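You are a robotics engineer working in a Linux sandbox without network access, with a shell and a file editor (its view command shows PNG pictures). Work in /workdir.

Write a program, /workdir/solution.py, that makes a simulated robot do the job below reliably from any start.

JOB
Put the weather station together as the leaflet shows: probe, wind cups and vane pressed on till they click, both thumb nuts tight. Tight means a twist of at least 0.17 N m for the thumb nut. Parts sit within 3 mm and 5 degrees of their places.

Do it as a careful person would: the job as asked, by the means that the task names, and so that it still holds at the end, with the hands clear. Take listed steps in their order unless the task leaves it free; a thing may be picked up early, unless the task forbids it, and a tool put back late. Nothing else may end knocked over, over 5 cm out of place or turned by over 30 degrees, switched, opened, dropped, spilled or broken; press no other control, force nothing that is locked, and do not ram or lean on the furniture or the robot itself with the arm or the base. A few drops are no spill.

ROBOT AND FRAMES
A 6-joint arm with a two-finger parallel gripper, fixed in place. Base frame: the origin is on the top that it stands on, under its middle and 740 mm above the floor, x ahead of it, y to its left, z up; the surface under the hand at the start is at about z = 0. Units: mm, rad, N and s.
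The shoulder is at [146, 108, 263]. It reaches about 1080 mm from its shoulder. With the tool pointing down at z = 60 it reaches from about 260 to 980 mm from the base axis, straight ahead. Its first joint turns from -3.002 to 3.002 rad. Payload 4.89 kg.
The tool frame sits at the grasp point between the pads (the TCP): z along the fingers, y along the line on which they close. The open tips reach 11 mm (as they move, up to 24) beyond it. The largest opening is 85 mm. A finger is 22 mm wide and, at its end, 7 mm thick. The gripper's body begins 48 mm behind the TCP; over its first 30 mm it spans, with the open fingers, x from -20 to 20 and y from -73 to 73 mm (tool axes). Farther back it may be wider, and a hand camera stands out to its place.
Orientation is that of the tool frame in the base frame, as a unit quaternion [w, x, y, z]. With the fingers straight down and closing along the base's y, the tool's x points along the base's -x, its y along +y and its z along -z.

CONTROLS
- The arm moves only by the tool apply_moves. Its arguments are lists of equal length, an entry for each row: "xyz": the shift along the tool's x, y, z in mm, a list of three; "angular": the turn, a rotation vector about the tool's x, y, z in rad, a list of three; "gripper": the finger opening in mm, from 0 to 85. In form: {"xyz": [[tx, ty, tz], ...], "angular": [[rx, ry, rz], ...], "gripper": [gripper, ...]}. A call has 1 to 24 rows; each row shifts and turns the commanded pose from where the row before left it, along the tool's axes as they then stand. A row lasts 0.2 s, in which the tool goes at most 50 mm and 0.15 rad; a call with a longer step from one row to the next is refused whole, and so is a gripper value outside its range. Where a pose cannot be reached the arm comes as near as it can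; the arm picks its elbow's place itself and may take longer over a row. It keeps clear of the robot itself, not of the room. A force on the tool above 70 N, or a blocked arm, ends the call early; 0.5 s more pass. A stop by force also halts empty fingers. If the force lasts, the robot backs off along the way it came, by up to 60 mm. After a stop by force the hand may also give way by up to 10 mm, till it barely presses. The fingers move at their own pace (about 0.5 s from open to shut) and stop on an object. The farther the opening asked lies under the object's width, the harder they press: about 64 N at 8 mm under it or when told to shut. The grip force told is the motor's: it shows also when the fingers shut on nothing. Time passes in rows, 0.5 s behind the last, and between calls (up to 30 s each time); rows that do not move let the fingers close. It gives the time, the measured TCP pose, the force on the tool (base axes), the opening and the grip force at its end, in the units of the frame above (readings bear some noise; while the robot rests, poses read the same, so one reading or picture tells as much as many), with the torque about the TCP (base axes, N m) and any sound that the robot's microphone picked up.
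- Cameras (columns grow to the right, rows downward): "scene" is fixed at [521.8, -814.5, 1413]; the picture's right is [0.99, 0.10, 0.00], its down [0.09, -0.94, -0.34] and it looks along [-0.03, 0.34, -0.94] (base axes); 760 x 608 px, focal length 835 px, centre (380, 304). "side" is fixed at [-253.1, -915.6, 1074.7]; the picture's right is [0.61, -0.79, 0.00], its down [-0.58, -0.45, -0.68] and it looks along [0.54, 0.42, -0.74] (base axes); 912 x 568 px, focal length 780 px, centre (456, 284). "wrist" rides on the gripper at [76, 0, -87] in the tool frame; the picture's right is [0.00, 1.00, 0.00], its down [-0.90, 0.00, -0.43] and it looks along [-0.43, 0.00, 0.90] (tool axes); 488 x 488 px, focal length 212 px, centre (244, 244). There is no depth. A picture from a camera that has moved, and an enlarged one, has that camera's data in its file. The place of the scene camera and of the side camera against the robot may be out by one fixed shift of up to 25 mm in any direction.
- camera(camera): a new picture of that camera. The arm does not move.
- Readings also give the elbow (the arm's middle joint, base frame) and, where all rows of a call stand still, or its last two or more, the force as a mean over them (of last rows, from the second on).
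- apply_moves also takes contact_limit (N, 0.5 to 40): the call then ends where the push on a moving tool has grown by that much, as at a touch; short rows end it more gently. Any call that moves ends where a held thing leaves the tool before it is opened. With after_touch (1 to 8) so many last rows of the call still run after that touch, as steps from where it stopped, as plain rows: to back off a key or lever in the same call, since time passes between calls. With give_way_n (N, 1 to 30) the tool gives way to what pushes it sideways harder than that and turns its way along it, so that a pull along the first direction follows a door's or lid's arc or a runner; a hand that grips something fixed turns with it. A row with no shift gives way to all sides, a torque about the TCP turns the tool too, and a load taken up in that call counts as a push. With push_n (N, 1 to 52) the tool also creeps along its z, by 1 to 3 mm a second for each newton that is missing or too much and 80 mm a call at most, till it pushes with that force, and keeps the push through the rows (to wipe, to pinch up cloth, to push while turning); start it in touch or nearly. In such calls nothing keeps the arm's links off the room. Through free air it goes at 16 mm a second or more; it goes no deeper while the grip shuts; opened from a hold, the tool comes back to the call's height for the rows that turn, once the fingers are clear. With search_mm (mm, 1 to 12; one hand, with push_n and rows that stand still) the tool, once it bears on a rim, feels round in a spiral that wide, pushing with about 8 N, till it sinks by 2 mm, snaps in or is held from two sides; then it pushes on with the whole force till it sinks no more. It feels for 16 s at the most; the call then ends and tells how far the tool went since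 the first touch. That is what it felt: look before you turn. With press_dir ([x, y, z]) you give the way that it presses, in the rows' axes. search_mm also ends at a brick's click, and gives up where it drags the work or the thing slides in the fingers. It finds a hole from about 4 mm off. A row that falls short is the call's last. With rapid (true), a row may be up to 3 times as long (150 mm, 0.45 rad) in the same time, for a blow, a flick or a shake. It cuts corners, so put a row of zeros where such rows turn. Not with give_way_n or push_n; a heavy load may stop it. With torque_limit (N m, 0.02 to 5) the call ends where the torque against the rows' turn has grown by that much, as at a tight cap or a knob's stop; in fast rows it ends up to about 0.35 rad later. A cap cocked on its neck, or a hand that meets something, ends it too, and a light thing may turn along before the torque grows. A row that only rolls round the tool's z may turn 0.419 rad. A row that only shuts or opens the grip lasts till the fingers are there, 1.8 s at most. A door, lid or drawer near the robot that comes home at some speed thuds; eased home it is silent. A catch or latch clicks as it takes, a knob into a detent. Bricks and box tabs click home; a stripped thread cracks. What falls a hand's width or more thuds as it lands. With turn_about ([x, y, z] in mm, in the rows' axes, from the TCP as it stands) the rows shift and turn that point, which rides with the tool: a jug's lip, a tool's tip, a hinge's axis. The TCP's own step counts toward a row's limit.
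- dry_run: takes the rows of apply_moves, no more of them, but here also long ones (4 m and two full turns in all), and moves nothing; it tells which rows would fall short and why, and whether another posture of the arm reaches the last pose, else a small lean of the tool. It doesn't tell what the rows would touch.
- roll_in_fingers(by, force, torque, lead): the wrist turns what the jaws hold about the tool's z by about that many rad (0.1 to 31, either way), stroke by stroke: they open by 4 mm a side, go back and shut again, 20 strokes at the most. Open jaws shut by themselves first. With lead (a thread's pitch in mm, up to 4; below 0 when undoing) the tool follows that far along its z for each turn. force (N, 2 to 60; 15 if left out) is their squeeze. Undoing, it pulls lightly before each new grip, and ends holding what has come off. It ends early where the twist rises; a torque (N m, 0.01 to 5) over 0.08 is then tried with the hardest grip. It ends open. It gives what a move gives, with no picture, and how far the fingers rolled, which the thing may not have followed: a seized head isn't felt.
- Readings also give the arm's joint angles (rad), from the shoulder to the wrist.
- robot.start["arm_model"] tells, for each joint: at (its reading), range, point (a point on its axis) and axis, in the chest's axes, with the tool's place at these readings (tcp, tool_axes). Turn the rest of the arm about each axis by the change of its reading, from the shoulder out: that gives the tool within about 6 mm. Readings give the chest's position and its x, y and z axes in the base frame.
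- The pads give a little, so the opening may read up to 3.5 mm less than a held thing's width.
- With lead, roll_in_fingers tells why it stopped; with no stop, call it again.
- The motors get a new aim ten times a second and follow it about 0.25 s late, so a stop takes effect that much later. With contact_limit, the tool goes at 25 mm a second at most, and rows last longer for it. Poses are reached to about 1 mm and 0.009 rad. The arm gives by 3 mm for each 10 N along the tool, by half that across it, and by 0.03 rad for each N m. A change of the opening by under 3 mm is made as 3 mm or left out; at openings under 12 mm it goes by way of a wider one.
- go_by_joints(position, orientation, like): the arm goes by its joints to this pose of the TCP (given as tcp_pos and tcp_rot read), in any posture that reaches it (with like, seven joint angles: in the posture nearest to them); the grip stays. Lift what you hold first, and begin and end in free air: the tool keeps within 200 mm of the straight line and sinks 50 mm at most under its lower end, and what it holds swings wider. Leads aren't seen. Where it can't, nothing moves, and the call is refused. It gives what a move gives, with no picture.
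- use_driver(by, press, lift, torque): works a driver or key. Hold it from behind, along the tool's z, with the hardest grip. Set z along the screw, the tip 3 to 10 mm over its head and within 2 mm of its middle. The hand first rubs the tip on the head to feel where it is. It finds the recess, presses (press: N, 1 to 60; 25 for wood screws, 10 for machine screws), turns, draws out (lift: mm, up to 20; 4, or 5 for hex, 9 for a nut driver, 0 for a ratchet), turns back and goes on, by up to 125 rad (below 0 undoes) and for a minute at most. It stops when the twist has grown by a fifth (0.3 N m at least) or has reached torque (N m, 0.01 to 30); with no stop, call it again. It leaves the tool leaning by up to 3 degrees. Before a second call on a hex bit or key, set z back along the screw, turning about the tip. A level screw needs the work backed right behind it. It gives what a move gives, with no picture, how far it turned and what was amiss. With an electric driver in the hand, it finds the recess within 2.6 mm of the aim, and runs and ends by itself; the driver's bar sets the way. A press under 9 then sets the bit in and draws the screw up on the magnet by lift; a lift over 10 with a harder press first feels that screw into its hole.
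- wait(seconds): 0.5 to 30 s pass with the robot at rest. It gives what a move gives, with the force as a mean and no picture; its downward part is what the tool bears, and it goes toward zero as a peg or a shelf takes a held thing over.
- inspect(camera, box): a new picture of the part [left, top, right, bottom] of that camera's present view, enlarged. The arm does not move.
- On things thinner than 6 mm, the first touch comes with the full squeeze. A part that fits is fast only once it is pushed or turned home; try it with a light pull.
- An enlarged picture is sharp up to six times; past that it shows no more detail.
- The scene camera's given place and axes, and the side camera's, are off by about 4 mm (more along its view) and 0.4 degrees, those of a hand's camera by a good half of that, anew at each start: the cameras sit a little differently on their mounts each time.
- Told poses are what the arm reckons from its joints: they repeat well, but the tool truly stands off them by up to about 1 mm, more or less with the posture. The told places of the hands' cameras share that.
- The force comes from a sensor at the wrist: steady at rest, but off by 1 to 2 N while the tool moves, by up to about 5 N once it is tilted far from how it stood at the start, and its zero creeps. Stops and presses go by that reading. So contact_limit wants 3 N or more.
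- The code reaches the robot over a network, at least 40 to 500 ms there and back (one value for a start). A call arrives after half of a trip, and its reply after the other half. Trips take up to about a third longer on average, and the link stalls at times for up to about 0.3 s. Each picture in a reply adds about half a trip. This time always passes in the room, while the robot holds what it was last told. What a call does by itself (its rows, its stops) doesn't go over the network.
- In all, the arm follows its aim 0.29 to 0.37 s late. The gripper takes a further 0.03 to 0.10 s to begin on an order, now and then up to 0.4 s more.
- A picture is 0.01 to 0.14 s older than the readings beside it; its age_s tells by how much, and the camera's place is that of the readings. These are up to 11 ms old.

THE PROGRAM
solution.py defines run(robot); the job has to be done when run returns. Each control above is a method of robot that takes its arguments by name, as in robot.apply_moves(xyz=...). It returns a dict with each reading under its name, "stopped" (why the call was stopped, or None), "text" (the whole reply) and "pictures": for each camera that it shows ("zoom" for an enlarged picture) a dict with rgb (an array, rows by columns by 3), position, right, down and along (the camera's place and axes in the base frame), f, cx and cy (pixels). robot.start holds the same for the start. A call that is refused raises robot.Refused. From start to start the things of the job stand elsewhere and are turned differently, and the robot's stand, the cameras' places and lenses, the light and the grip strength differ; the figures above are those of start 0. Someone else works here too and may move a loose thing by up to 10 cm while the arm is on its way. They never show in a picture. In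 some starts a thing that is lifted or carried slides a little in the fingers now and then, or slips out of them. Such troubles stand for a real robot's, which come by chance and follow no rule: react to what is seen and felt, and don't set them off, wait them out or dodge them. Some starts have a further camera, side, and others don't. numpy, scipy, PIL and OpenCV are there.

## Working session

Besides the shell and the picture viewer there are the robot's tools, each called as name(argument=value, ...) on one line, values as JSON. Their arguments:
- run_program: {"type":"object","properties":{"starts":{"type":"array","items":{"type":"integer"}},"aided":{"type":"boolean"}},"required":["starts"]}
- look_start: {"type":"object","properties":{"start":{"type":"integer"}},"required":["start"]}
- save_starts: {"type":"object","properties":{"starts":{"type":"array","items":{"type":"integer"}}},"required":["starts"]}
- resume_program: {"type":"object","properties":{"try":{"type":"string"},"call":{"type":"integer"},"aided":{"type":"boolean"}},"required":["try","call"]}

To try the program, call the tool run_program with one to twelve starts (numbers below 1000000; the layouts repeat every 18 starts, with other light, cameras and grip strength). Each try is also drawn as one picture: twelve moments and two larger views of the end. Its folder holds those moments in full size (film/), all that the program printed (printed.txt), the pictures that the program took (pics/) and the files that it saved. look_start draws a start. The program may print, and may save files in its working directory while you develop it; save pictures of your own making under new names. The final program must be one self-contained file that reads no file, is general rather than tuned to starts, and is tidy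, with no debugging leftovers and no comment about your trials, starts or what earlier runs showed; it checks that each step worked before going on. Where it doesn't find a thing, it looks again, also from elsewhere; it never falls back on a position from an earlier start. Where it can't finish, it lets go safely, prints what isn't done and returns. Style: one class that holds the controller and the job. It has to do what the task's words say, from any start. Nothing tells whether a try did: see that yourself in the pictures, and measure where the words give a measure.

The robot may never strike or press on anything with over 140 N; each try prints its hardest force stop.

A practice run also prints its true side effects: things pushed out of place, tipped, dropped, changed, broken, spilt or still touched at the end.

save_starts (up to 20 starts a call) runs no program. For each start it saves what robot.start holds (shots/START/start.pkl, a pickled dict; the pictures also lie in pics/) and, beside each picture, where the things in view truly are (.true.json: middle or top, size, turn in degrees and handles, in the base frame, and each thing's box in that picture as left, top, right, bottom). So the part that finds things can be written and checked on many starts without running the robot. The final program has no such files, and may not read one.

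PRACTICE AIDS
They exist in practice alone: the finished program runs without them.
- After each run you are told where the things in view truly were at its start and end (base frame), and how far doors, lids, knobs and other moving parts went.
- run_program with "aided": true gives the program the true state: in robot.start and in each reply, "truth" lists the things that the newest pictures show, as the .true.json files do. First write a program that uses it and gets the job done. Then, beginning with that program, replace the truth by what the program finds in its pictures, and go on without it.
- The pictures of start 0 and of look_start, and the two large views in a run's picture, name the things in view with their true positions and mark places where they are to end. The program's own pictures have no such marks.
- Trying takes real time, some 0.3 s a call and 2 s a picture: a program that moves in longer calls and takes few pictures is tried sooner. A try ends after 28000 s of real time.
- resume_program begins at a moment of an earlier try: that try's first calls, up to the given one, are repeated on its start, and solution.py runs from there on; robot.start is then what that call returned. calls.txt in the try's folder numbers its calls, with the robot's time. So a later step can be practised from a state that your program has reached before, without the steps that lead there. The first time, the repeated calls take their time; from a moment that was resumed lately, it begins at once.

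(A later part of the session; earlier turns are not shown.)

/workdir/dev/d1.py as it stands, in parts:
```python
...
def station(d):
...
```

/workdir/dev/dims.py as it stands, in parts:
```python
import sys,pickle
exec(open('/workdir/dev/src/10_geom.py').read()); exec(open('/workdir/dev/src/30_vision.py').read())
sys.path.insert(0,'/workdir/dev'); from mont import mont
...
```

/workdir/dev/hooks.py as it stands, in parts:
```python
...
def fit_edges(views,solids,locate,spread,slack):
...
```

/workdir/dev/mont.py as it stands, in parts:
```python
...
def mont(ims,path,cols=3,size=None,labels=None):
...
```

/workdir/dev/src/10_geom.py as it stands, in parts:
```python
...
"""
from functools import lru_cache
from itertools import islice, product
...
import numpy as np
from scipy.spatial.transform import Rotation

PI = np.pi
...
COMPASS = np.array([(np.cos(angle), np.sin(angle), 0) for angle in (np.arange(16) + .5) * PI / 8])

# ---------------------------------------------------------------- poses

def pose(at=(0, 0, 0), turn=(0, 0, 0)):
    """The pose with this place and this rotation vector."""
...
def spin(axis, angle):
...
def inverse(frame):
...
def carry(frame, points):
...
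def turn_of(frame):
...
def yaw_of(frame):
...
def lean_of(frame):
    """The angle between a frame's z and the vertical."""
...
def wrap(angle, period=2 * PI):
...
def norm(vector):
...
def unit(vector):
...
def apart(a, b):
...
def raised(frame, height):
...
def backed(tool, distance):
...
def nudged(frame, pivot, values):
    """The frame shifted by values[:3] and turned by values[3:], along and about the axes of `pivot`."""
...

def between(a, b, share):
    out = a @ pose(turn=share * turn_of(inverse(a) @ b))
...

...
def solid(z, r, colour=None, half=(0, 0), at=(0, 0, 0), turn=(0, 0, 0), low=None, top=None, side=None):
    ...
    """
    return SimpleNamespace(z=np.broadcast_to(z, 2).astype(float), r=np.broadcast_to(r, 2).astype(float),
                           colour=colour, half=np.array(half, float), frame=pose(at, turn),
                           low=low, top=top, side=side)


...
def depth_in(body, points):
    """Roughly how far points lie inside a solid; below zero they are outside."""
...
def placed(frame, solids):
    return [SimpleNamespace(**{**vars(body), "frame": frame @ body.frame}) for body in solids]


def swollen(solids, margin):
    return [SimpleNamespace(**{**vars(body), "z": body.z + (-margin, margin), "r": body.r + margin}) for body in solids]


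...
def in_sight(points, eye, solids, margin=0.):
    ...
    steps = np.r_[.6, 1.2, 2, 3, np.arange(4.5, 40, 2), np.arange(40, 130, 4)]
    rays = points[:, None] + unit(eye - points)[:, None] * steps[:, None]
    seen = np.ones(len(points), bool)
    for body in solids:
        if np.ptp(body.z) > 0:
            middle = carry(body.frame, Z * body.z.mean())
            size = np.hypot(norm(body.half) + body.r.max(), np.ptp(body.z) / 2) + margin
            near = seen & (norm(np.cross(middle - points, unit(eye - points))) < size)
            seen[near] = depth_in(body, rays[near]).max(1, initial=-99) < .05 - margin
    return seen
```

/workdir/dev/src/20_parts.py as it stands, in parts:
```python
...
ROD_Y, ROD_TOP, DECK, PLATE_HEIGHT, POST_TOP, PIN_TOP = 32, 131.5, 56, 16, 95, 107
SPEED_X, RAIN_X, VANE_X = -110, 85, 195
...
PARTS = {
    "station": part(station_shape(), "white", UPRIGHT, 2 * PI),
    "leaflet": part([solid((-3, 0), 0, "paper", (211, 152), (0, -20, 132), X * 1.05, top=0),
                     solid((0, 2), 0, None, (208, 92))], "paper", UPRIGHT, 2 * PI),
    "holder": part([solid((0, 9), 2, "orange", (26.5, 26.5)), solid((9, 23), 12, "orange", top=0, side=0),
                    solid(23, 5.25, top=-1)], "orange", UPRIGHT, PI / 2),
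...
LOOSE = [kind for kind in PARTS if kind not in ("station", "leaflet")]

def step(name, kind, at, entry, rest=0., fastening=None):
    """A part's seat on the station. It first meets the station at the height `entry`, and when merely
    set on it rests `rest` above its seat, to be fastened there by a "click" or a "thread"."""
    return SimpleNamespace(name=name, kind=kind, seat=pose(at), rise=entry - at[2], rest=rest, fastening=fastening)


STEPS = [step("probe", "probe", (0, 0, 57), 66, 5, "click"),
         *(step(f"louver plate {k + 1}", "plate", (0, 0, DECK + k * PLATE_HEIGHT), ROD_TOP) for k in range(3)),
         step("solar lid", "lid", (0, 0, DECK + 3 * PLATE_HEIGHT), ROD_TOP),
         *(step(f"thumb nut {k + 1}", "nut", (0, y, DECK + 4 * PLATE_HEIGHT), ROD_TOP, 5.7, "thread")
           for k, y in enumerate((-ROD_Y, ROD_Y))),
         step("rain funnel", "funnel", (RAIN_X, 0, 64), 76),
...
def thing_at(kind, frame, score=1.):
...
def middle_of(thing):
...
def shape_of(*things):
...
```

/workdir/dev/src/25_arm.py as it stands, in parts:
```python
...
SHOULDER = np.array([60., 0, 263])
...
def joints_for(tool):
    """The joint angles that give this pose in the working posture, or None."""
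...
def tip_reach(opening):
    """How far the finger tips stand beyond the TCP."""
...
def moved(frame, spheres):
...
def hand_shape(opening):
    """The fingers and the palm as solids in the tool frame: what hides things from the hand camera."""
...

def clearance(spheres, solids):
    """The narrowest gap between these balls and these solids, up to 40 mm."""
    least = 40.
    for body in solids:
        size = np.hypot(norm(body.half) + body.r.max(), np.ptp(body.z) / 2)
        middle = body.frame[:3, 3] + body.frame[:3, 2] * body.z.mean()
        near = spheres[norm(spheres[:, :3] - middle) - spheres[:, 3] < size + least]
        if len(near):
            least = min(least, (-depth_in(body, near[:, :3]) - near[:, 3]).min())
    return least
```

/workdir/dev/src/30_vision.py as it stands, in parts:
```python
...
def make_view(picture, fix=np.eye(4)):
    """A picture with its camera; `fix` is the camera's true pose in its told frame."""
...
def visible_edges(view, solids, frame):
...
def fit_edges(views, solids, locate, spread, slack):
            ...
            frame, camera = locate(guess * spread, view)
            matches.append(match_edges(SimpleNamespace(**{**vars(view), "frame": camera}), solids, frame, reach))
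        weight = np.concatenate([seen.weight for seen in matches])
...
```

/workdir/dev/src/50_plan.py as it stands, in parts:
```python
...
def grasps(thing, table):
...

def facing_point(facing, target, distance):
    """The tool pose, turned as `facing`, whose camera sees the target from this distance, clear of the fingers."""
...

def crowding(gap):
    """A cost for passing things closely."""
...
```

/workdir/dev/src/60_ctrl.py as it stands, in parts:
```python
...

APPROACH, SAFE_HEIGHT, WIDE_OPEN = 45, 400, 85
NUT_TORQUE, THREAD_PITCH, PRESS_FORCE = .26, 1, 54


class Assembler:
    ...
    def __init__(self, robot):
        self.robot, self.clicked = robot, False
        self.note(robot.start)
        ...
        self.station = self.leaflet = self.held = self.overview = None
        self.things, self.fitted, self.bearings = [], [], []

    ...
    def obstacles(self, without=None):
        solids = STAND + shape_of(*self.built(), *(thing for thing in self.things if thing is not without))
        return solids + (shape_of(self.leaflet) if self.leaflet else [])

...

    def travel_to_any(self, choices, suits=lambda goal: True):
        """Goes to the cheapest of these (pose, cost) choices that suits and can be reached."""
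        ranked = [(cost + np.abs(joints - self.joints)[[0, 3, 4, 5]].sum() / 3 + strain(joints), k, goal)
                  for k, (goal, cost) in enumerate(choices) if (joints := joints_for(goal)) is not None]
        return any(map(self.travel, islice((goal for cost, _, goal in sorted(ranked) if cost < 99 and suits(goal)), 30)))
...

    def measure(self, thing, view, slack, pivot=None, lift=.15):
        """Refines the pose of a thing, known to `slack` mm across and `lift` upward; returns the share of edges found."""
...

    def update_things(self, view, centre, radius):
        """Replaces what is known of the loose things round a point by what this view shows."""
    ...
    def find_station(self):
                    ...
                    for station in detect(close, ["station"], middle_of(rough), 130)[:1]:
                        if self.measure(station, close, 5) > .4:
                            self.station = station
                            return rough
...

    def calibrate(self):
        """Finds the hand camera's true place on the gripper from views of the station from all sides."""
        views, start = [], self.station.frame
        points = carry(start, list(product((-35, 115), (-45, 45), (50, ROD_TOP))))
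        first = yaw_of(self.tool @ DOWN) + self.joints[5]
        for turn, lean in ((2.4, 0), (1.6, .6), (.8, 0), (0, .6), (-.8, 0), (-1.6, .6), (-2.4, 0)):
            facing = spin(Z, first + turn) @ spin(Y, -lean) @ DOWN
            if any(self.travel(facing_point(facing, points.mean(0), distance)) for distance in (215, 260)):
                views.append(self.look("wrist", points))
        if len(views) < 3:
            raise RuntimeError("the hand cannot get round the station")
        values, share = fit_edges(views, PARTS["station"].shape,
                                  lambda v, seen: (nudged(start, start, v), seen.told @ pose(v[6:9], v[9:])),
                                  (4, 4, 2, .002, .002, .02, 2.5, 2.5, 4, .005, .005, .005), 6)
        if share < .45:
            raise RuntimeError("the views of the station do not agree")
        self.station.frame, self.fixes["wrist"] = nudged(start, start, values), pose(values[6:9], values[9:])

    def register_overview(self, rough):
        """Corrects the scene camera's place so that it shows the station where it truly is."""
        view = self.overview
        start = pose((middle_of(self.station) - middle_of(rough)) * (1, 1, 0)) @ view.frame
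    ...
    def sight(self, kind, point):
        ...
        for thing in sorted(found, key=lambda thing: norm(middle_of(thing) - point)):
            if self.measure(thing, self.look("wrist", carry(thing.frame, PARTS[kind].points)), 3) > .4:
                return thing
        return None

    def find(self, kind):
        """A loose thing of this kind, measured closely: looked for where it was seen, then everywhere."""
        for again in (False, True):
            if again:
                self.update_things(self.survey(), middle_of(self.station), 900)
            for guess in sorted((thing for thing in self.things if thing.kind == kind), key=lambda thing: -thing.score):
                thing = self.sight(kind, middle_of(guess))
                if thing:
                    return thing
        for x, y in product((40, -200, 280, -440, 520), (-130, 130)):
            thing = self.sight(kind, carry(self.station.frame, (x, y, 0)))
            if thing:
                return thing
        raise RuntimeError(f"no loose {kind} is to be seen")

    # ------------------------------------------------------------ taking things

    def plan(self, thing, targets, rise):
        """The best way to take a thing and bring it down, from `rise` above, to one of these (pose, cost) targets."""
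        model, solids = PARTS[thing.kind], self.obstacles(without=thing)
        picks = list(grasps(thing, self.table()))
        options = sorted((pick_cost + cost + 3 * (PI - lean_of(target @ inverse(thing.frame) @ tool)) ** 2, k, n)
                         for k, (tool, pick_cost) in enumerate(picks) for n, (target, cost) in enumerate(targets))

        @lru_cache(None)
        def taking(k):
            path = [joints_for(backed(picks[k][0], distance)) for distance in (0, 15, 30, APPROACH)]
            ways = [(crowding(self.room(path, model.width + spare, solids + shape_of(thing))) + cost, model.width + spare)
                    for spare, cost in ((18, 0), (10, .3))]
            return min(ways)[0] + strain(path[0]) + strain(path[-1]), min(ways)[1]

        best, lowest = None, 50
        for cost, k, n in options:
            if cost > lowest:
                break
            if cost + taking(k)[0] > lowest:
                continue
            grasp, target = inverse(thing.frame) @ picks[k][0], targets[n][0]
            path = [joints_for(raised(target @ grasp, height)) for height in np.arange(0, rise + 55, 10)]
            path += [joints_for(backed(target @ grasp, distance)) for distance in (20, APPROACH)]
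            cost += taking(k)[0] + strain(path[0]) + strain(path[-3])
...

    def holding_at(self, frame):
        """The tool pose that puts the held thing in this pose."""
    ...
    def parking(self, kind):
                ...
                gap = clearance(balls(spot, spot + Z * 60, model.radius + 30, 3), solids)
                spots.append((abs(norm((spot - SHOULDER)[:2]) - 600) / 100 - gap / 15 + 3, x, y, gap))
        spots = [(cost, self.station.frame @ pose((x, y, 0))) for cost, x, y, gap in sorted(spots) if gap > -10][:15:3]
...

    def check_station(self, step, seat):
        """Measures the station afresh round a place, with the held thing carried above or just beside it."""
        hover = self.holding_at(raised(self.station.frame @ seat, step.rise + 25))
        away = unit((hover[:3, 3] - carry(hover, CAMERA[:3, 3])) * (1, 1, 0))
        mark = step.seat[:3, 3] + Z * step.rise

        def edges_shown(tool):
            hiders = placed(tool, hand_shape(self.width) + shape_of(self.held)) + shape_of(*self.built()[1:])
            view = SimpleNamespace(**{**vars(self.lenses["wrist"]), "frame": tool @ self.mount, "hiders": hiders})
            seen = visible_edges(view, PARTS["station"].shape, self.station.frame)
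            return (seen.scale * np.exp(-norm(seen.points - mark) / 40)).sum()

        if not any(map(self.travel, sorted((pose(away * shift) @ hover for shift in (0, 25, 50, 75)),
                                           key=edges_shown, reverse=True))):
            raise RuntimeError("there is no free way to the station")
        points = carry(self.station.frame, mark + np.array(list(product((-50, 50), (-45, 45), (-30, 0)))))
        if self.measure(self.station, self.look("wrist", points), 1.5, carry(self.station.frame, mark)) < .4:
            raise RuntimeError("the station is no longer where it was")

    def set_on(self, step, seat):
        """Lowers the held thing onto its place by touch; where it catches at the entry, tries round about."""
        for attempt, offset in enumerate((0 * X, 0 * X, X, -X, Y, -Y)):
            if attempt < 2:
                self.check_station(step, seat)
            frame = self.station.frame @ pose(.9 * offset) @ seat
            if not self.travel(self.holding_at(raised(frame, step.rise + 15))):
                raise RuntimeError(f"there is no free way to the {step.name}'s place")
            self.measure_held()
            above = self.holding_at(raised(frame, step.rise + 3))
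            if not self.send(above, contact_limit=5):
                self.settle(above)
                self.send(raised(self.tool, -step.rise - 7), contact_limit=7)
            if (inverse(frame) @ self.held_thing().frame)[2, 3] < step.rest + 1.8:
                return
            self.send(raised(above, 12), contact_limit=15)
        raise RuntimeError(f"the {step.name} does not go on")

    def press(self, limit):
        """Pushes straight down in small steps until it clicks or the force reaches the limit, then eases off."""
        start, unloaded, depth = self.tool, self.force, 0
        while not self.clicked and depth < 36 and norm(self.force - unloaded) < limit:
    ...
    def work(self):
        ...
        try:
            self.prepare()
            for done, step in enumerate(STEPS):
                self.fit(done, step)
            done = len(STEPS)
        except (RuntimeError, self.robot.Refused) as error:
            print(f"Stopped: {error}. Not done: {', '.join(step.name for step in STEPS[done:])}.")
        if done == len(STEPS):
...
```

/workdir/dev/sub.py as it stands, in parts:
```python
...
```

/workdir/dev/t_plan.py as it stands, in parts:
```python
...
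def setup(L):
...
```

```bash
cd /workdir && cat > /tmp/ed.py <<'E'
exec(open('/workdir/dev/sub.py').read())
sub('10_geom.py',
('from scipy.spatial.transform import Rotation','from scipy.spatial.distance import cdist\nfrom scipy.spatial.transform import Rotation'),
('''    return SimpleNamespace(z=np.broadcast_to(z, 2).astype(float), r=np.broadcast_to(r, 2).astype(float),
                           colour=colour, half=np.array(half, float), frame=pose(at, turn),
                           low=low, top=top, side=side)
''','''    z, r, frame = np.broadcast_to(z, 2).astype(float), np.broadcast_to(r, 2).astype(float), pose(at, turn)
    return SimpleNamespace(z=z, r=r, colour=colour, half=np.array(half, float), frame=frame, low=low, top=top, side=side,
                           middle=carry(frame, Z * z.mean()), size=np.hypot(norm(half) + r.max(), np.ptp(z) / 2))
'''),
('''    return [SimpleNamespace(**{**vars(body), "frame": frame @ body.frame}) for body in solids]
''','''    return [altered(body, frame=frame @ body.frame, middle=carry(frame, body.middle)) for body in solids]
'''),
('''    return [SimpleNamespace(**{**vars(body), "z": body.z + (-margin, margin), "r": body.r + margin}) for body in solids]
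''','''    return [altered(body, z=body.z + (-margin, margin), r=body.r + margin, size=body.size + 2 * margin) for body in solids]
'''),
('''            middle = carry(body.frame, Z * body.z.mean())
            size = np.hypot(norm(body.half) + body.r.max(), np.ptp(body.z) / 2) + margin
            near = seen & (norm(np.cross(middle - points, unit(eye - points))) < size)
            seen[near] = depth_in(body, rays[near]).max(1, initial=-99) < .05 - margin
''','''            near = seen & (norm(np.cross(body.middle - points, toward)) < body.size + margin)
            if near.any():
                seen[near] = depth_in(body, rays[near]).max(1) < .05 - margin
'''),
('''    rays = points[:, None] + unit(eye - points)[:, None] * steps[:, None]
''','''    toward = unit(eye - points)
    rays = points[:, None] + toward[:, None] * steps[:, None]
'''),
('''# ---------------------------------------------------------------- poses
''','''def altered(record, **changes):
    return SimpleNamespace(**{**vars(record), **changes})


# ---------------------------------------------------------------- poses
'''),
)
sub('30_vision.py',('SimpleNamespace(**{**vars(view), "frame": camera})','altered(view, frame=camera)'))
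cut('25_arm.py','def clearance(',None,'''def clearance(spheres, solids):
    """The narrowest gap between these balls and these solids, up to 40 mm."""
    bounds = np.array([[*body.middle, body.size] for body in solids]).reshape(-1, 4)
    gaps, least = cdist(bounds[:, :3], spheres[:, :3]) - bounds[:, 3:] - spheres[:, 3], 40.
    for k in np.argsort(gaps.min(1)):
        near = spheres[gaps[k] < least]
        if not len(near):
            break
        least = min(least, (-depth_in(solids[k], near[:, :3]) - near[:, 3]).min())
    return least
''')
E
python3 /tmp/ed.py; cat > /tmp/q.py <<'E'
import sys; sys.argv=['x','[]']
exec(open('/workdir/dev/t_plan.py').read())
for L in range(18):
    A=setup(L)
    s=A.station.frame
    print(L,'st',s[:2,3].round().tolist(),round(np.degrees(yaw_of(s))),'|',' '.join(f"{t.kind}({middle_of(t)[0]:.0f},{middle_of(t)[1]:.0f} r{norm((middle_of(t)-SHOULDER)[:2]):.0f} a{np.degrees(wrap(yaw_of(t.frame)+PI/2-np.arctan2(*(middle_of(t)-SHOULDER)[1::-1]),PI)):.0f})" for t in A.things if not 330<norm((middle_of(t)-SHOULDER)[:2])<880 and t.kind!='holder'))
E
python3 /tmp/q.py
```

```text
0 st [460.0, -250.0] 0 | probe(96,-292 r294 a48)
1 st [518.0, -233.0] 175 | lid(955,16 r895 a-80) funnel(363,-97 r318 a-65) wheel(367,8 r307 a-5)
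2 st [631.0, 152.0] -136 | plate(233,-118 r209 a77)
3 st [489.0, 200.0] 20 | plate(287,-71 r238 a-27) lid(225,-228 r281 a12)
4 st [452.0, 57.0] 46 | plate(243,-151 r237 a12)
5 st [300.0, -440.0] 90 | probe(369,-925 r975 a3) vane(330,-82 r282 a15)
6 st [319.0, -536.0] 92 | plate(356,-910 r957 a75) lid(212,-979 r991 a-10) vane(342,-70 r291 a83)
7 st [493.0, 154.0] 46 | plate(291,126 r263 a15) plate(310,-126 r280 a-12) lid(238,-234 r294 a-75) vane(865,441 r918 a-7)
8 st [544.0, 135.0] 42 | vane(814,483 r895 a5)
9 st [480.0, 48.0] 44 | plate(196,-58 r148 a-28) lid(220,-268 r312 a25) nut(283,-222 r315 a-9) nut(367,120 r330 a18)
10 st [567.0, 130.0] 45 | lid(298,-205 r314 a8) probe(231,-211 r272 a-26) vane(880,545 r984 a-1)
11 st [457.0, 32.0] 52 | plate(296,88 r252 a-48) plate(232,-214 r275 a-14)
12 st [537.0, 100.0] 46 | plate(222,-8 r162 a31) plate(354,-136 r324 a75) vane(963,428 r999 a-47)
13 st [537.0, 113.0] 45 | plate(273,-95 r233 a0) lid(250,-235 r302 a-52) vane(932,414 r965 a79)
14 st [316.0, 448.0] 91 | vane(167,912 r918 a-32)
15 st [297.0, -504.0] 90 | lid(250,-927 r946 a77) vane(362,-70 r310 a66)
16 st [467.0, 113.0] 45 | plate(281,117 r250 a-10) plate(264,-135 r245 a6) vane(818,482 r898 a23)
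17 st [551.0, 122.0] 50 | plate(279,-91 r237 a61) lid(220,-235 r284 a-73) probe(356,73 r305 a-77) wheel(869,520 r962 a-36)
```

```bash
cd /workdir && sed -n 274,284p dev/src/60_ctrl.py; grep -h "turned\|thread\|twist\|went" runs/019_start0/printed.txt | head -5; grep -n "SimpleNamespace(\*\*" dev/src/*.py | cut -c1-170
```

```text
        self.register_overview(rough)
        self.leaflet = self.find_leaflet(self.overview, self.station)
        self.update_things(self.overview, middle_of(self.station), 900)

    def sight(self, kind, point):
        """Looks round a point from above; returns the thing of this kind that lies nearest to it, if any."""
        if not self.look_down_at(point * (1, 1, 0), 270):
            return None
        self.set_fingers(WIDE_OPEN)
        view = self.look()
        found = [thing for thing in self.update_things(view, point, 190) if thing.kind == kind]
dev/src/10_geom.py:22:    return SimpleNamespace(**{**vars(record), **changes})
dev/src/60_ctrl.py:200:            trial = SimpleNamespace(**{**vars(view), "shown": np.ones_like(view.shown)})
dev/src/60_ctrl.py:227:        view = SimpleNamespace(**{**vars(view), "shown": view.shown.copy()})
dev/src/60_ctrl.py:440:            view = SimpleNamespace(**{**vars(self.lenses["wrist"]), "frame": tool @ self.mount, "hiders": hiders})
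```

```bash
cd /workdir && cat > /tmp/ed.py <<'E'
exec(open('/workdir/dev/sub.py').read())
F='60_ctrl.py'
sub(F,
('''APPROACH, SAFE_HEIGHT, WIDE_OPEN = 45, 400, 85
NUT_TORQUE, THREAD_PITCH, PRESS_FORCE = .26, 1, 54
''','''APPROACH, SAFE_HEIGHT, WIDE_OPEN = 45, 400, 85
NUT_TORQUE, THREAD_PITCH, PRESS_FORCE = .26, 1, 52
FIXED, CONVINCING = 1e-5, .36
'''),
('self.things, self.fitted, self.bearings = [], [], []','self.things, self.fitted, self.bearings, self.mishaps = [], [], [], []'),
('return solids + (shape_of(self.leaflet) if self.leaflet else [])',
 'return solids + (swollen(shape_of(self.leaflet)[:1], 8) + shape_of(self.leaflet)[1:] if self.leaflet else [])'),
('''    def travel_to_any(self, choices, suits=lambda goal: True):
        """Goes to the cheapest of these (pose, cost) choices that suits and can be reached."""
        ranked = [(cost + np.abs(joints - self.joints)[[0, 3, 4, 5]].sum() / 3 + strain(joints), k, goal)
''','''    def wariness(self, tool):
        """A cost for tool poses like those in which something has gone wrong."""
        return sum(2 for bad in self.mishaps if apart(tool, bad) < 70 and norm(turn_of(inverse(bad) @ tool)) < .3)

    def travel_to_any(self, choices, suits=lambda goal: True):
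        """Goes to the cheapest of these (pose, cost) choices that suits and can be reached."""
        ranked = [(cost + np.abs(joints - self.joints)[[0, 3, 4, 5]].sum() / 3 + strain(joints) + self.wariness(goal), k, goal)
'''),
('SimpleNamespace(**{**vars(view), "shown": np.ones_like(view.shown)})','altered(view, shown=np.ones_like(view.shown))'),
('SimpleNamespace(**{**vars(view), "shown": view.shown.copy()})','altered(view, shown=view.shown.copy())'),
('''                        if self.measure(station, close, 5) > .4:
''','''                        if self.measure(station, close, 5):
'''),
('''            if self.measure(thing, self.look("wrist", carry(thing.frame, PARTS[kind].points)), 3) > .4:
''','''            if self.measure(thing, self.look_closely(thing), 3):
'''),
)
cut(F,'    def measure(self','    def update_things','''    def look_closely(self, thing):
        return self.look("wrist", carry(thing.frame, PARTS[thing.kind].points))

    def measure(self, thing, view, slack, turning=True):
        """Refines where a thing stands, known to `slack` mm; tells whether the view shows it there."""
        others = [each for each in self.built() + self.things if apart(each.frame, thing.frame) > .01]
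        view.hiders = view.hiders + shape_of(*others, *([self.held_thing()] if self.held else []))
        model, pivot, start = PARTS[thing.kind], pose(middle_of(thing)), thing.frame
        rocking = thing.kind == "vane" and lean_of(start) > 1
        spread = (slack, slack, *((.15, .04, .04) if rocking else [FIXED] * 3), slack / model.radius if turning else FIXED)
        values, share = fit_edges([view], model.shape, lambda v, seen: (nudged(start, pivot, v), seen.frame), spread, slack)
        if share > CONVINCING:
            thing.frame = nudged(start, pivot, values)
        return share > CONVINCING

''')
cut(F,'    def calibrate(self','    def register_overview','''    def calibrate(self):
        """Measures the station, and the hand camera's true place on the gripper, in views from all sides."""
        views, start = [], self.station.frame
        first = yaw_of(self.tool @ DOWN) + self.joints[5]
        for x, turn, lean in ((40, 2.4, 0), (40, 1.6, .6), (SPEED_X + 20, .8, 0), (40, .8, 0), (40, 0, .6),
                              (VANE_X - 20, -.8, 0), (40, -.8, 0), (40, -1.6, .6), (40, -2.4, 0)):
            points = carry(start, list(product((x - 75, x + 75), (-45, 45), (50, ROD_TOP))))
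            facing = spin(Z, first + turn) @ spin(Y, -lean) @ DOWN
            if any(self.travel(facing_point(facing, points.mean(0), distance)) for distance in (215, 260)):
                views.append(self.look("wrist", points))
                views[-1].hiders += shape_of(*self.built()[1:])
        if len(views) < 3:
            raise RuntimeError("the hand cannot get round the station")
        values, share = fit_edges(views, PARTS["station"].shape,
                                  lambda v, seen: (nudged(start, start, v), seen.told @ pose(v[6:9], v[9:])),
                                  (4, 4, 2, FIXED, FIXED, .02, 2.5, 2.5, 4, .005, .005, .005), 6)
        if share < CONVINCING:
            raise RuntimeError("the views of the station do not agree")
        self.station.frame, self.fixes["wrist"] = nudged(start, start, values), pose(values[6:9], values[9:])

''')
cut(F,'    def find(self','    def holding_at','''    def find(self, kind):
        """A loose thing of this kind, measured closely: looked for where it was seen, then everywhere."""
        for again in (False, True):
            if again:
                self.update_things(self.survey(), middle_of(self.station), 900)
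            guesses = [thing for thing in self.things if thing.kind == kind]
            for guess in sorted(guesses, key=lambda thing: remoteness(middle_of(thing)) / 10 - thing.score):
                thing = self.sight(kind, middle_of(guess))
                if thing:
                    return thing
        for x, y in product((40, -200, 280, -440, 520), (-130, 130)):
            thing = self.sight(kind, carry(self.station.frame, (x, y, 0)))
            if thing:
                return thing
        raise RuntimeError(f"no loose {kind} is to be seen")

    # ------------------------------------------------------------ taking things

    def plan(self, thing, targets, rise):
        """The best way to take a thing and bring it down, from `rise` above, to one of these (pose, cost) targets."""
        width, solids = PARTS[thing.kind].width, self.obstacles(without=thing)
        beside = solids + shape_of(thing)

        @by_pose
        def unease(tool):
            return strain(joints_for(tool)) + self.wariness(tool)

        @by_pose
        def taking(tool):
            path = [joints_for(backed(tool, distance)) for distance in (0, 15, 30, APPROACH)]
            return min((crowding(self.room(path, width + spare, beside)) + cost + strain(path[-1]), width + spare)
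                       for spare, cost in ((18, 0), (10, .3)))

        @by_pose
        def setting(tool):
            path = [joints_for(backed(tool, distance)) for distance in (20, APPROACH)]
            path += [joints_for(raised(tool, height)) for height in np.arange(0, rise + 55, 10)]
            return crowding(min(self.room(path, width + spare, solids) for spare in (0, 10))) + strain(path[-1])

        options = []
        for tool, pick_cost in grasps(thing, self.table()):
            for target, cost in targets if unease(tool) < 50 else ():
                end = target @ inverse(thing.frame) @ tool
                if lean_of(end) > 1.4:
                    cost += pick_cost + 3 * (PI - lean_of(end)) ** 2 + .5 * (end[2, 0] > .3) + unease(tool) + unease(end)
                    options.append((cost, tool, end, target))
        best, lowest = None, 50
        for cost, tool, end, target in sorted(options, key=lambda option: option[0]):
            if cost > lowest - .1:
                break
            cost += taking(tool)[0]
            if cost < lowest and cost + setting(end) < lowest:
                lowest = cost + setting(end)
                best = SimpleNamespace(grasp=inverse(thing.frame) @ tool, opening=taking(tool)[1], target=target)
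        return best

    def pick(self, thing, plan):
        """Takes the thing as planned, lifts it a little and measures how it sits in the fingers."""
        model = PARTS[thing.kind]
        self.set_fingers(plan.opening)
        if not self.travel(backed(thing.frame @ plan.grasp, APPROACH)):
            self.mishaps.append(thing.frame @ plan.grasp)
            raise RuntimeError(f"there is no free way to the {thing.kind}")
        if not self.measure(thing, self.look_closely(thing), 1.5):
            raise RuntimeError(f"the {thing.kind} is no longer where it was")
        goal = thing.frame @ plan.grasp
        self.send(backed(goal, 22))
        self.send(backed(goal, 4), contact_limit=6)
        if apart(self.tool, goal) < 7:
            self.settle(backed(goal, 3), .5)
            self.send(goal, contact_limit=6)
        if apart(self.tool, goal) > 2.5:
            self.send(backed(goal, APPROACH))
            raise RuntimeError(f"the fingers met something on their way to the {thing.kind}")
        self.set_fingers(model.width - 7)
        if not -4 < self.width - model.width < 2:
            self.set_fingers(plan.opening)
            self.send(backed(goal, APPROACH))
            raise RuntimeError(f"the fingers did not close on the {thing.kind}")
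        self.things = [other for other in self.things if other is not thing]
        self.held = thing_at(thing.kind, inverse(self.tool) @ thing.frame)
        self.held.frame[1, 3] -= carry(self.held.frame, Z * model.pinch)[1]
        self.send(raised(self.tool, 14 if thing.frame[2, 3] > DECK else 2), contact_limit=10)
        self.send(backed(self.tool, APPROACH))
        self.measure_held()

    def measure_held(self):
        """Measures how the held thing sits in the fingers, searching more widely where it seems to have slid."""
        model, known = PARTS[self.held.kind], self.held.frame
        if self.width < model.width - 4.5:
            raise RuntimeError(f"the {self.held.kind} has slipped out of the fingers")
        view = self.look_closely(self.held_thing())
        view.hiders = view.hiders + shape_of(*self.built())
        pivot = pose(carry(known, Z * model.pinch))

        def refit(start, slack):
            values, share = fit_edges([view], model.shape, lambda v, seen: (self.tool @ nudged(start, pivot, v), seen.frame),
                                      (slack, .3, slack / 2, .01, slack / 40, slack / 120), slack)
            return thing_at(self.held.kind, nudged(start, pivot, values), share)

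        best = refit(known, 1.8)
        if best.score < .6:
            slid = max((refit(nudged(known, pivot, (x, 0, z, 0, tilt, 0)), 4)
                        for x, z, tilt in product((-5, 0, 5), (0, 6), (-.2, 0, .2))), key=lambda found: found.score)
            best = slid if slid.score > best.score + .15 else best
        if best.score < CONVINCING:
            raise RuntimeError(f"the {self.held.kind} does not sit in the fingers as it should")
        self.held = best

    def drag(self, thing):
        """Slides a thing that the fingers cannot take toward open table, with their shut tips pressed on its top."""
        solids, points = self.obstacles(without=thing), carry(thing.frame, PARTS[thing.kind].points)
        body, top = np.c_[points, np.zeros(len(points))], np.append(middle_of(thing)[:2], points[:, 2].max())
        shifts = []
        for shift in np.vstack([COMPASS * 70, COMPASS * 130]):
            gaps = [clearance(moved(pose(shift * share), body), solids) for share in np.linspace(0, 1, 7)]
            if min(gaps) > min(3, gaps[0] - 1):
                shifts.append((remoteness(top + shift) - gaps[-1] / 40, shift))
        self.set_fingers(0)
        for _, shift in sorted(shifts, key=lambda each: each[0])[:8]:
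            def free(goal):
                path = [joints_for(pose(shift * share - Z * 25) @ goal) for share in np.linspace(0, 1, 7)]
                return self.room(path, 0, solids) > 2 and max(map(strain, path)) < 99

            if self.travel_to_any(((raised(tool, 25), cost) for tool, cost in fingertip_poses(top)), free):
                if not self.send(raised(self.tool, -35), contact_limit=3):
                    raise RuntimeError(f"the fingers did not meet the {thing.kind}")
                self.send(*(pose(shift * k / 12) @ self.tool for k in range(1, 13)),
                          push_n=5, press_dir=(-self.tool[2, :3]).tolist())
                thing.frame = pose(shift) @ thing.frame
                self.send(raised(self.tool, 40))
                return
        raise RuntimeError(f"the fingers cannot get at the {thing.kind}")

''')
sub(F,('spots.append((abs(norm((spot - SHOULDER)[:2]) - 600) / 100 - gap / 15 + 3, x, y, gap))','spots.append((remoteness(spot) - gap / 15 + 3, x, y, gap))'))
cut(F,'    def check_station(self',None,'''    def check_station(self, step, seat):
        """Measures the station afresh round a place, with the held thing carried above or beside it."""
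        hover = self.holding_at(raised(self.station.frame @ seat, step.rise + 25))
        mark = step.seat[:3, 3] + Z * step.rise

        def merit(tool):
            hiders = placed(tool, hand_shape(self.width) + shape_of(self.held)) + shape_of(*self.built()[1:])
            seen = visible_edges(altered(self.lenses["wrist"], frame=tool @ self.mount, hiders=hiders),
                                 PARTS["station"].shape, self.station.frame)
            return (seen.scale * np.exp(-norm(seen.points - mark) / 40)).sum() * unit(seen.eye - mark)[2] ** 4

        vantages = [pose(shift) @ hover for shift in (0 * X, *COMPASS[::2] * 40, *COMPASS[1::2] * 80 + Z * 20)]
        points = mark + np.array(list(product((-50, 50), (-45, 45), (-30, 0))))
        for vantage in islice(filter(self.travel, sorted(vantages, key=merit, reverse=True)), 2):
            if self.measure(self.station, self.look("wrist", carry(self.station.frame, points)), 2.5, turning=False):
                return
        raise RuntimeError("the station is not to be seen where it was")

    def set_on(self, step, seat):
        """Lowers the held thing onto its place by touch; where it catches at the entry, tries round about."""
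        for attempt, offset in enumerate(((0, 0), (0, 0), (1, 0), (-1, 0), (0, 1), (0, -1), (2, 0), (-2, 0))):
            if attempt < 2:
                self.check_station(step, seat)
            sideways = unit(self.holding_at(self.station.frame @ seat)[:3, 1] * (1, 1, 0))
            frame = pose(.9 * (offset[0] * np.cross(sideways, Z) + offset[1] * sideways)) @ self.station.frame @ seat
            if not self.travel(self.holding_at(raised(frame, step.rise + 15))):
                self.mishaps.append(self.holding_at(frame))
                raise RuntimeError(f"there is no free way to the place of the {step.name}")
            self.measure_held()
            above = self.holding_at(raised(frame, step.rise + 3))
            if not self.send(above, contact_limit=5):
                self.settle(above)
                self.send(raised(self.tool, -step.rise - 7), contact_limit=7)
            if (inverse(frame) @ self.held_thing().frame)[2, 3] < step.rest + 2:
                return
            self.send(raised(above, 12), contact_limit=15)
        raise RuntimeError(f"the {step.name} would not go on")

    def press(self, limit):
        """Pushes straight down in small steps until it clicks or the force reaches the limit, then eases off."""
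        start, unloaded, depth = self.tool, self.force, 0
        while not self.clicked and depth < 36 and norm(self.force - unloaded) < limit:
            depth += 2
            self.send(*[raised(self.tool, -2)] * 2)
        self.send(raised(self.tool, depth - (start - self.tool)[2, 3]))

    @staticmethod
    def turned_off(step, frame):
        """Whether a part that is to be pressed home points the wrong way in this pose on the station."""
        period = PARTS[step.kind].period
        return step.fastening == "click" and period > 0 and abs(wrap(yaw_of(frame), period)) > .045

    def leave_on(self, step, seat):
        """Records that a part now rests on the station, and whether it is fast."""
        fast = self.clicked if step.fastening == "click" else not step.fastening
        self.fitted.append(altered(thing_at(step.kind, raised(seat, 0 if fast else step.rest)), fast=fast))

    def bring(self, step, thing):
        """Takes a part to its place and leaves it there; where it lies awkwardly, only moves it somewhere better."""
        self.clicked = False
        plan = self.plan(thing, self.seats(step), step.rise)
        if plan:
            seat = inverse(self.station.frame) @ plan.target
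            self.pick(thing, plan)
            self.set_on(step, seat)
            self.clicked = False
            if step.fastening == "click" and not self.turned_off(step, seat):
                self.press(26)
            self.leave_on(step, seat)
            self.let_go()
        elif plan := self.plan(thing, self.parking(thing.kind), 0):
            self.pick(thing, plan)
            self.put_down(step)
        else:
            self.drag(thing)

    def check_part(self):
        """Looks at the part last set on the station and notes how it is turned; forgets it if it is not there."""
        thing = self.built()[-1]
        for distance in (190, 230, 170):
            if self.look_down_at(middle_of(thing), distance) and self.measure(thing, self.look_closely(thing), 2):
                record = self.fitted[-1]
                record.frame = record.frame @ spin(Z, yaw_of(inverse(self.station.frame @ record.frame) @ thing.frame))
                return thing
            self.mishaps.append(self.tool)
        self.fitted.pop()
        raise RuntimeError(f"the {thing.kind} is not on the station")

    def hover_over(self, step, height, opening):
        """Takes the upright hand to a part's place, with the tips of these fingers `height` above its seat."""
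        goal = self.station.frame @ step.seat @ pose(Z * (height + tip_reach(opening)))
        self.set_fingers(opening)
        if not self.travel_to_any((goal @ spin(Z, turn) @ pose(Z * 25) @ DOWN, 0) for turn in np.arange(12) * PI / 6):
            raise RuntimeError(f"there is no free way to the {step.name}")
        goal = goal @ spin(Z, yaw_of(inverse(goal) @ self.tool @ DOWN)) @ DOWN
        if self.send(goal, contact_limit=6):
            raise RuntimeError(f"the fingers met something above the {step.name}")
        self.settle(goal)
        return goal

    def feel_top(self, step, force=0):
        """Touches a part's top with the shut fingers, presses on it if asked, and tells how far it stands off its seat."""
        margin = step.rest + 6
        above = self.hover_over(step, PARTS[step.kind].hulls[..., 2].max() + margin, 0)
        self.send(backed(above, -margin - 4), contact_limit=3)
        self.press(force)
        height = margin - apart(self.tool, above)
        self.send(backed(above, 25))
        return height

    def press_home(self, step):
        self.clicked = False
        self.feel_top(step, PRESS_FORCE)
        if not self.clicked and self.feel_top(step) > .8:
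            raise RuntimeError(f"the {step.name} did not click")

    def tighten(self, step):
        """Runs the nut down its rod until the twist reaches the torque, and feels that it is seated."""
        opening, height = PARTS["nut"].width + 10, self.fitted[-1].frame[2, 3] - step.seat[2, 3]
        above = self.hover_over(step, 24, opening)
        for _ in range(4):
            goal = backed(above, max(height + 3.5, 5) - 24)
            if self.send(pose(goal[:3, 3] - self.tool[:3, 3]) @ self.tool, contact_limit=6):
                raise RuntimeError(f"the fingers met something at the {step.name}")
            self.settle(pose(goal[:3, 3] - self.tool[:3, 3]) @ self.tool)
            reply = self.note(self.robot.roll_in_fingers(by=31 if height > 3 else 16, force=15, torque=NUT_TORQUE,
                                                         lead=THREAD_PITCH))
            height -= reply["fingers rolled"] / (2 * PI) * THREAD_PITCH
            if reply["stopped"]:
                break
        self.send(backed(self.tool, APPROACH))
        height = self.feel_top(step)
        self.fitted[-1].frame = raised(step.seat, max(height, 0))
        if "torque" not in str(reply["stopped"]) or height > 1.5:
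            raise RuntimeError(f"the {step.name} did not come tight")

    # ------------------------------------------------------------ the job

    def relocate_station(self):
        """Makes sure that the station stands where it stood, and else measures it anew."""
        if not self.look_down_at(middle_of(self.station), 400):
            raise RuntimeError("there is no free way to the station")
        seen, known = altered(self.station), self.station.frame
        if self.measure(seen, self.look(), 4) and norm(carry(seen.frame - known, [X * SPEED_X, X * VANE_X])).max() < 4:
            return
        for found in detect(self.look(), ["station"], middle_of(seen), 200, lambda frame: frame[:3, 0] @ known[:3, 0] > .5)[:1]:
            self.station.frame = raised(found.frame, known[2, 3])
            if not self.measure(self.station, self.look(), 6):
                self.station.frame = known
        self.calibrate()

    def recover(self, step):
        """Gets the hand clear and empty, and makes sure of where the station is."""
        self.send(*[self.tool] * 3)
        if self.held and self.width < PARTS[self.held.kind].width - 4.5:
            lost, self.held = self.held_thing(), None
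            place = inverse(self.station.frame @ step.seat) @ lost.frame
            if norm(place[:2, 3]) < 4 and len(self.fitted) == STEPS.index(step):
                self.leave_on(step, step.seat @ spin(Z, yaw_of(place)))
            else:
                self.things.append(thing_at(lost.kind, pose(middle_of(lost) * (1, 1, 0)) @ PARTS[lost.kind].rests[0], 2))
        if not self.held:
            self.set_fingers(min(WIDE_OPEN, self.width + 6))
            self.send(backed(self.tool, 25), contact_limit=20)
        self.send(raised(self.tool, np.clip(190 - self.tool[2, 3], 0, 110)), contact_limit=20)
        self.relocate_station()
        if self.held:
            self.put_down(step)

    def advance(self, step):
        """Does what is next for a step of the leaflet; tells whether the step is now seen to be done."""
        if len(self.fitted) == STEPS.index(step):
            self.bring(step, self.find(step.kind))
            return False
        thing, record = self.check_part(), self.fitted[-1]
        if record.fast:
            return True
        if self.turned_off(step, record.frame):
            self.fitted.pop()
            self.things.append(thing)
            self.bring(step, thing)
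        else:
            (self.press_home if step.fastening == "click" else self.tighten)(step)
            record.frame, record.fast = raised(record.frame, (step.seat - record.frame)[2, 3]), True
        return False

    def fit(self, step):
        """Carries out one step of the leaflet, in as many rounds as it takes."""
        self.mishaps, troubled = [], False
        for _ in range(16):
            try:
                if troubled:
                    self.recover(step)
                troubled = False
                if self.advance(step):
                    return
            except (RuntimeError, self.robot.Refused) as error:
                print(f"{step.name}: {error}")
                self.mishaps.append(self.tool)
                troubled = True
        raise RuntimeError(f"the {step.name} could not be fitted")

    def stand_down(self):
        """Sets down what the fingers hold on whatever is below it, and lifts the hand clear."""
        if self.held:
            self.send(raised(self.tool, -self.tool[2, 3]), contact_limit=4)
            self.let_go()
        self.send(raised(self.tool, max(0, 250 - self.tool[2, 3])), contact_limit=15)

    def work(self):
        todo = list(STEPS)
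        try:
            self.prepare()
            while todo:
                self.fit(todo[0])
                todo.pop(0)
            print("The weather station is assembled.")
        except (RuntimeError, self.robot.Refused) as error:
            print(f"Stopped: {error}. Not done: {', '.join(step.name for step in todo)}.")
        with suppress(RuntimeError, self.robot.Refused):
            self.stand_down()


def run(robot):
    Assembler(robot).work()
''')
sub('10_geom.py',('from functools import lru_cache','from contextlib import suppress\nfrom functools import lru_cache'),
('''def between(a, b, share):''','''def by_pose(function):
    """Wraps a function of a pose so that it is worked out only once for each pose."""
    known = {}

    def lookup(frame):
        key = (frame.round(2) + 0.).tobytes()
        if key not in known:
            known[key] = function(frame)
        return known[key]

    return lookup


def between(a, b, share):'''))
sub('50_plan.py',('''def facing_point(''','''def fingertip_poses(point):
    """Tool poses in which the lowest edge of the shut fingers touches a point, with a cost for each."""
    outward = unit((point - SHOULDER) * (1, 1, 0))
    for lean, quarter in product(np.arange(-4, 5) * .2, range(4)):
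        facing = spin(np.cross(outward, Z), lean) @ spin(Z, np.arctan2(outward[1], outward[0]) + quarter * PI / 2) @ DOWN
        tips = carry(facing, list(product((-11, 11), (-7, 7), [tip_reach(0)])))
        yield pose(point - tips[tips[:, 2] < tips[:, 2].min() + .1].mean(0)) @ facing, 3 * abs(lean)


def facing_point('''),
('''def crowding(gap):''','''def remoteness(point):
    """A cost for places far from the middle of the arm's reach."""
    return abs(norm((point - SHOULDER)[:2]) - 600) / 100


def crowding(gap):'''))
sub('20_parts.py',('''def step(name, kind, at, entry, rest=0., fastening=None):
    """A part's seat on the station. It first meets the station at the height `entry`, and when merely
    set on it rests `rest` above its seat, to be fastened there by a "click" or a "thread"."""
    return SimpleNamespace(name=name, kind=kind, seat=pose(at), rise=entry - at[2], rest=rest, fastening=fastening)
''','''def step(name, kind, at, entry, rest=0., fastening=None):
    """A part's seat on the station. It first meets the station at the height `entry`, and when merely
    set on it rests `rest` above its seat, to be fastened there by a "click" or a "thread"."""
    return SimpleNamespace(name=name, kind=kind, seat=pose(at), rise=entry - at[2], rest=rest, fastening=fastening)
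'''))
sub(F,('len(self.fitted) == STEPS.index(step):\n                self.leave_on','len(self.fitted) == self.done:\n                self.leave_on'),
('if len(self.fitted) == STEPS.index(step):','if len(self.fitted) == self.done:'),
('self.robot, self.clicked = robot, False','self.robot, self.clicked, self.done = robot, False, 0'),
('''        todo = list(STEPS)
        try:
            self.prepare()
            while todo:
                self.fit(todo[0])
                todo.pop(0)
''','''        try:
            self.prepare()
            for step in STEPS[self.done:]:
                self.fit(step)
                self.done += 1
'''),('for step in todo)','for step in STEPS[self.done:])'))
E
python3 /tmp/ed.py && cat > dev/t_plan.py <<'E'
exec(open('/workdir/dev/load.py').read())
SC=pickle.load(open('/workdir/dev/scenes.pkl','rb'))
class Fake:
    Refused=KeyError
    def __init__(s,L): s.start=start(L)
class Dry(Assembler):
    def send(self,*poses,**o):
        self.tool=poses[-1]
        if o.get('contact_limit')==3: self.tool=raised(self.tool,10)
        j=joints_for(self.tool)
        if j is None: print('   unreachable',self.tool[:3,3].round())
        else: self.joints=j
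        self.width=self.opening
        return 'contact_limit' in o
def setup(L):
    A=Dry(Fake(L)); th=[thing_at(t.kind,t.frame.copy()) for t in SC[L]]
    A.station=[t for t in th if t.kind=='station'][0]; A.leaflet=([t for t in th if t.kind=='leaflet']+[None])[0]; A.things=[t for t in th if t.kind in LOOSE]
    if L==9: A.leaflet.frame=pose((337,330,0),Z*np.radians(58))
    if L==4: A.leaflet.frame=pose((20,20,0))@A.leaflet.frame
    A.overview=make_view(A.robot.start['pictures']['scene']); A.send(raised(A.tool,100))
    return A
if __name__=='__main__':
  for L in eval(sys.argv[1]):
    A=setup(L); out=[]; t0=time.time()
    for st in STEPS:
        c=[t for t in A.things if t.kind==st.kind]
        if not c: out.append(f'{st.kind}:absent'); continue
        t=min(c,key=lambda t:remoteness(middle_of(t)))
        for k in range(3):
            if not A.look_down_at(middle_of(t)*(1,1,0),270): out.append(f'{st.kind}:NOLOOK')
            p=A.plan(t,A.seats(st),st.rise)
            if p: break
            if A.plan(t,A.parking(t.kind),0): out.append(f'{st.kind}:PARK'); break
            m=middle_of(t)
            try: A.drag(t); out.append(f'{st.kind}:DRAG{(middle_of(t)-m)[:2].round()}lean{np.degrees(PI-lean_of(A.tool)):.0f}')
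            except RuntimeError: out.append(f'{st.kind}:STUCK'); break
        if p:
            A.opening=A.width=p.opening
            if not A.travel(backed(t.frame@p.grasp,APPROACH)): out.append(f'{st.kind}:NOWAY')
            a,b=np.degrees(PI-lean_of(t.frame@p.grasp)),np.degrees(PI-lean_of(p.target@p.grasp))
            if a>7 or b>7: out.append(f'{st.kind}:{a:.0f}/{b:.0f}'+('' if st.kind not in('probe','vane') else '^' if (p.target@p.grasp)[2,0]>0 else 'v'))
        A.things=[o for o in A.things if o is not t]
        if p:
            A.held=thing_at(t.kind,inverse(p.grasp)); A.opening=A.width=PARTS[t.kind].width
            if not A.travel(A.holding_at(raised(p.target,st.rise+15))): out.append(f'{st.kind}:NOCARRY')
            A.held=None
        A.fitted.append(thing_at(st.kind,st.seat))
    print(L,f'{time.time()-t0:.0f}s',' '.join(out),flush=True)
E
(timeout 550 python3 dev/t_plan.py "range(0,9)" > /tmp/p1.txt 2>&1 & timeout 550 python3 dev/t_plan.py "range(9,18)" > /tmp/p2.txt 2>&1; wait; cat /tmp/p1.txt /tmp/p2.txt)
```

```text
0 10s probe:53/37v vane:50/51v
1 9s probe:48/44^ vane:47/51v
2 8s probe:53/37v plate:DRAG[108. -72.]lean23 vane:11/90^
3 7s probe:41/51^ plate:18/18 lid:12/12 vane:40/58v
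4 10s probe:53/37v plate:12/12 wheel:12/12 vane:50/51v
5 10s probe:PARK vane:PARK
6 10s probe:54/37v plate:DRAG[ 25. 128.]lean11 lid:18/18 nut:25/25 vane:54/44v
7 11s probe:48/44v plate:12/12 wheel:12/12 vane:23/75^
8 11s probe:53/37v vane:44/58^
9 9s probe:absent plate:DRAG[128. -25.]lean34 lid:12/12 wheel:18/18 vane:54/44v
10 9s probe:PARK vane:STUCK
11 9s probe:53/37v plate:12/12 wheel:12/12 vane:57/44v
12 7s probe:53/37v plate:32/32 vane:54/44v
13 9s probe:53/44v plate:18/18 vane:PARK
14 9s probe:48/44v vane:23/90^
15 10s probe:53/37v lid:DRAG[-25. 128.]lean11 vane:57/44v
16 11s probe:35/58^ plate:12/12 plate:12/12 wheel:12/12 vane:40/58v
17 11s probe:53/44v plate:25/25 lid:DRAG[  72. -108.]lean11 wheel:12/12 vane:11/90^
```

```bash
cd /workdir && cat > /tmp/q.py <<'E'
import sys; sys.argv=['x','[]']
exec(open('/workdir/dev/t_plan.py').read())
for L in (10,13,5):
    A=setup(L); t=[t for t in A.things if t.kind=='vane'][0]
    print(L,'leaflet',A.leaflet.frame[:3,3].round(),np.degrees(yaw_of(A.leaflet.frame)).round(),'vane',t.frame[:3,3].round(),t.frame[:3,2].round(2),t.frame[:3,0].round(2))
    A.things=[o for o in A.things if o.kind in('vane','holder')]
    rows=[]
    for g,c in grasps(t,0):
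        path=[joints_for(backed(g,d)) for d in (0,15,30,45)]
        if any(p is None for p in path): continue
        rows.append((round(float(A.room(path,32,A.obstacles())),1),round(float(A.room(path,32,shape_of(A.leaflet))),1),round(float(A.room(path,32,shape_of(t))),1),round(np.degrees(PI-lean_of(g))),round(float(strain(path[0])),1)))
    print(len(list(grasps(t,0))),sorted(rows)[::-1][:8])
E
python3 /tmp/q.py; python3 - <<'E'
import sys; sys.path.insert(0,'/workdir/dev'); from mont import mont
import cv2
mont([cv2.imread(f'/workdir/shots/{s}/pics/000_scene.png')[...,::-1] for s in (10,9)],'/workdir/dev/view/a.png',2,760)
E
```

```text
10 leaflet [280. 358.   0.] 55.0 vane [900. 559.  17.] [-0.84 -0.52 -0.13] [ 0.54 -0.83 -0.14]
64 [(-7.3, 3.8, 4.8, 40, 0.0), (-8.7, 2.6, 3.5, 32, 0.0), (-10.0, 0.3, 4.3, 24, 0.0), (-10.5, 4.9, 3.6, 45, 0.0), (-14.7, -3.6, 3.3, 40, 0.0), (-19.7, -8.6, 4.9, 23, 0.0), (-19.8, -5.4, 3.3, 47, 1.0), (-19.8, -5.4, 3.3, 47, 0.0)]
13 leaflet [305. 339.   0.] 45.0 vane [939. 390.  17.] [-0.23  0.97 -0.13] [-0.96 -0.25 -0.14]
64 [(4.7, 7.6, 4.7, 24, 0.1), (4.7, 7.6, 4.7, 24, 0.1), (3.9, 9.0, 3.9, 38, 0.9), (3.9, 9.0, 3.9, 38, 0.9), (3.9, 8.1, 3.9, 32, 0.1), (3.9, 8.1, 3.9, 32, 0.1), (2.6, 8.8, 4.9, 24, 0.9), (2.6, 8.8, 4.9, 24, 0.9)]
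5 leaflet [ -42. -435.    0.] 79.0 vane [355. -82.  17.] [-0.99  0.06 -0.13] [-0.04 -0.99 -0.14]
64 [(3.8, 9.0, 3.9, 38, 0.3), (3.8, 9.0, 3.9, 38, 0.0), (3.4, 8.1, 3.9, 32, 0.2), (3.4, 8.1, 3.9, 32, 0.0), (3.3, 8.8, 4.9, 24, 0.2), (3.3, 8.8, 4.9, 24, 0.0), (3.1, 7.6, 4.7, 24, 0.2), (3.1, 7.6, 4.7, 24, 0.0)]
```

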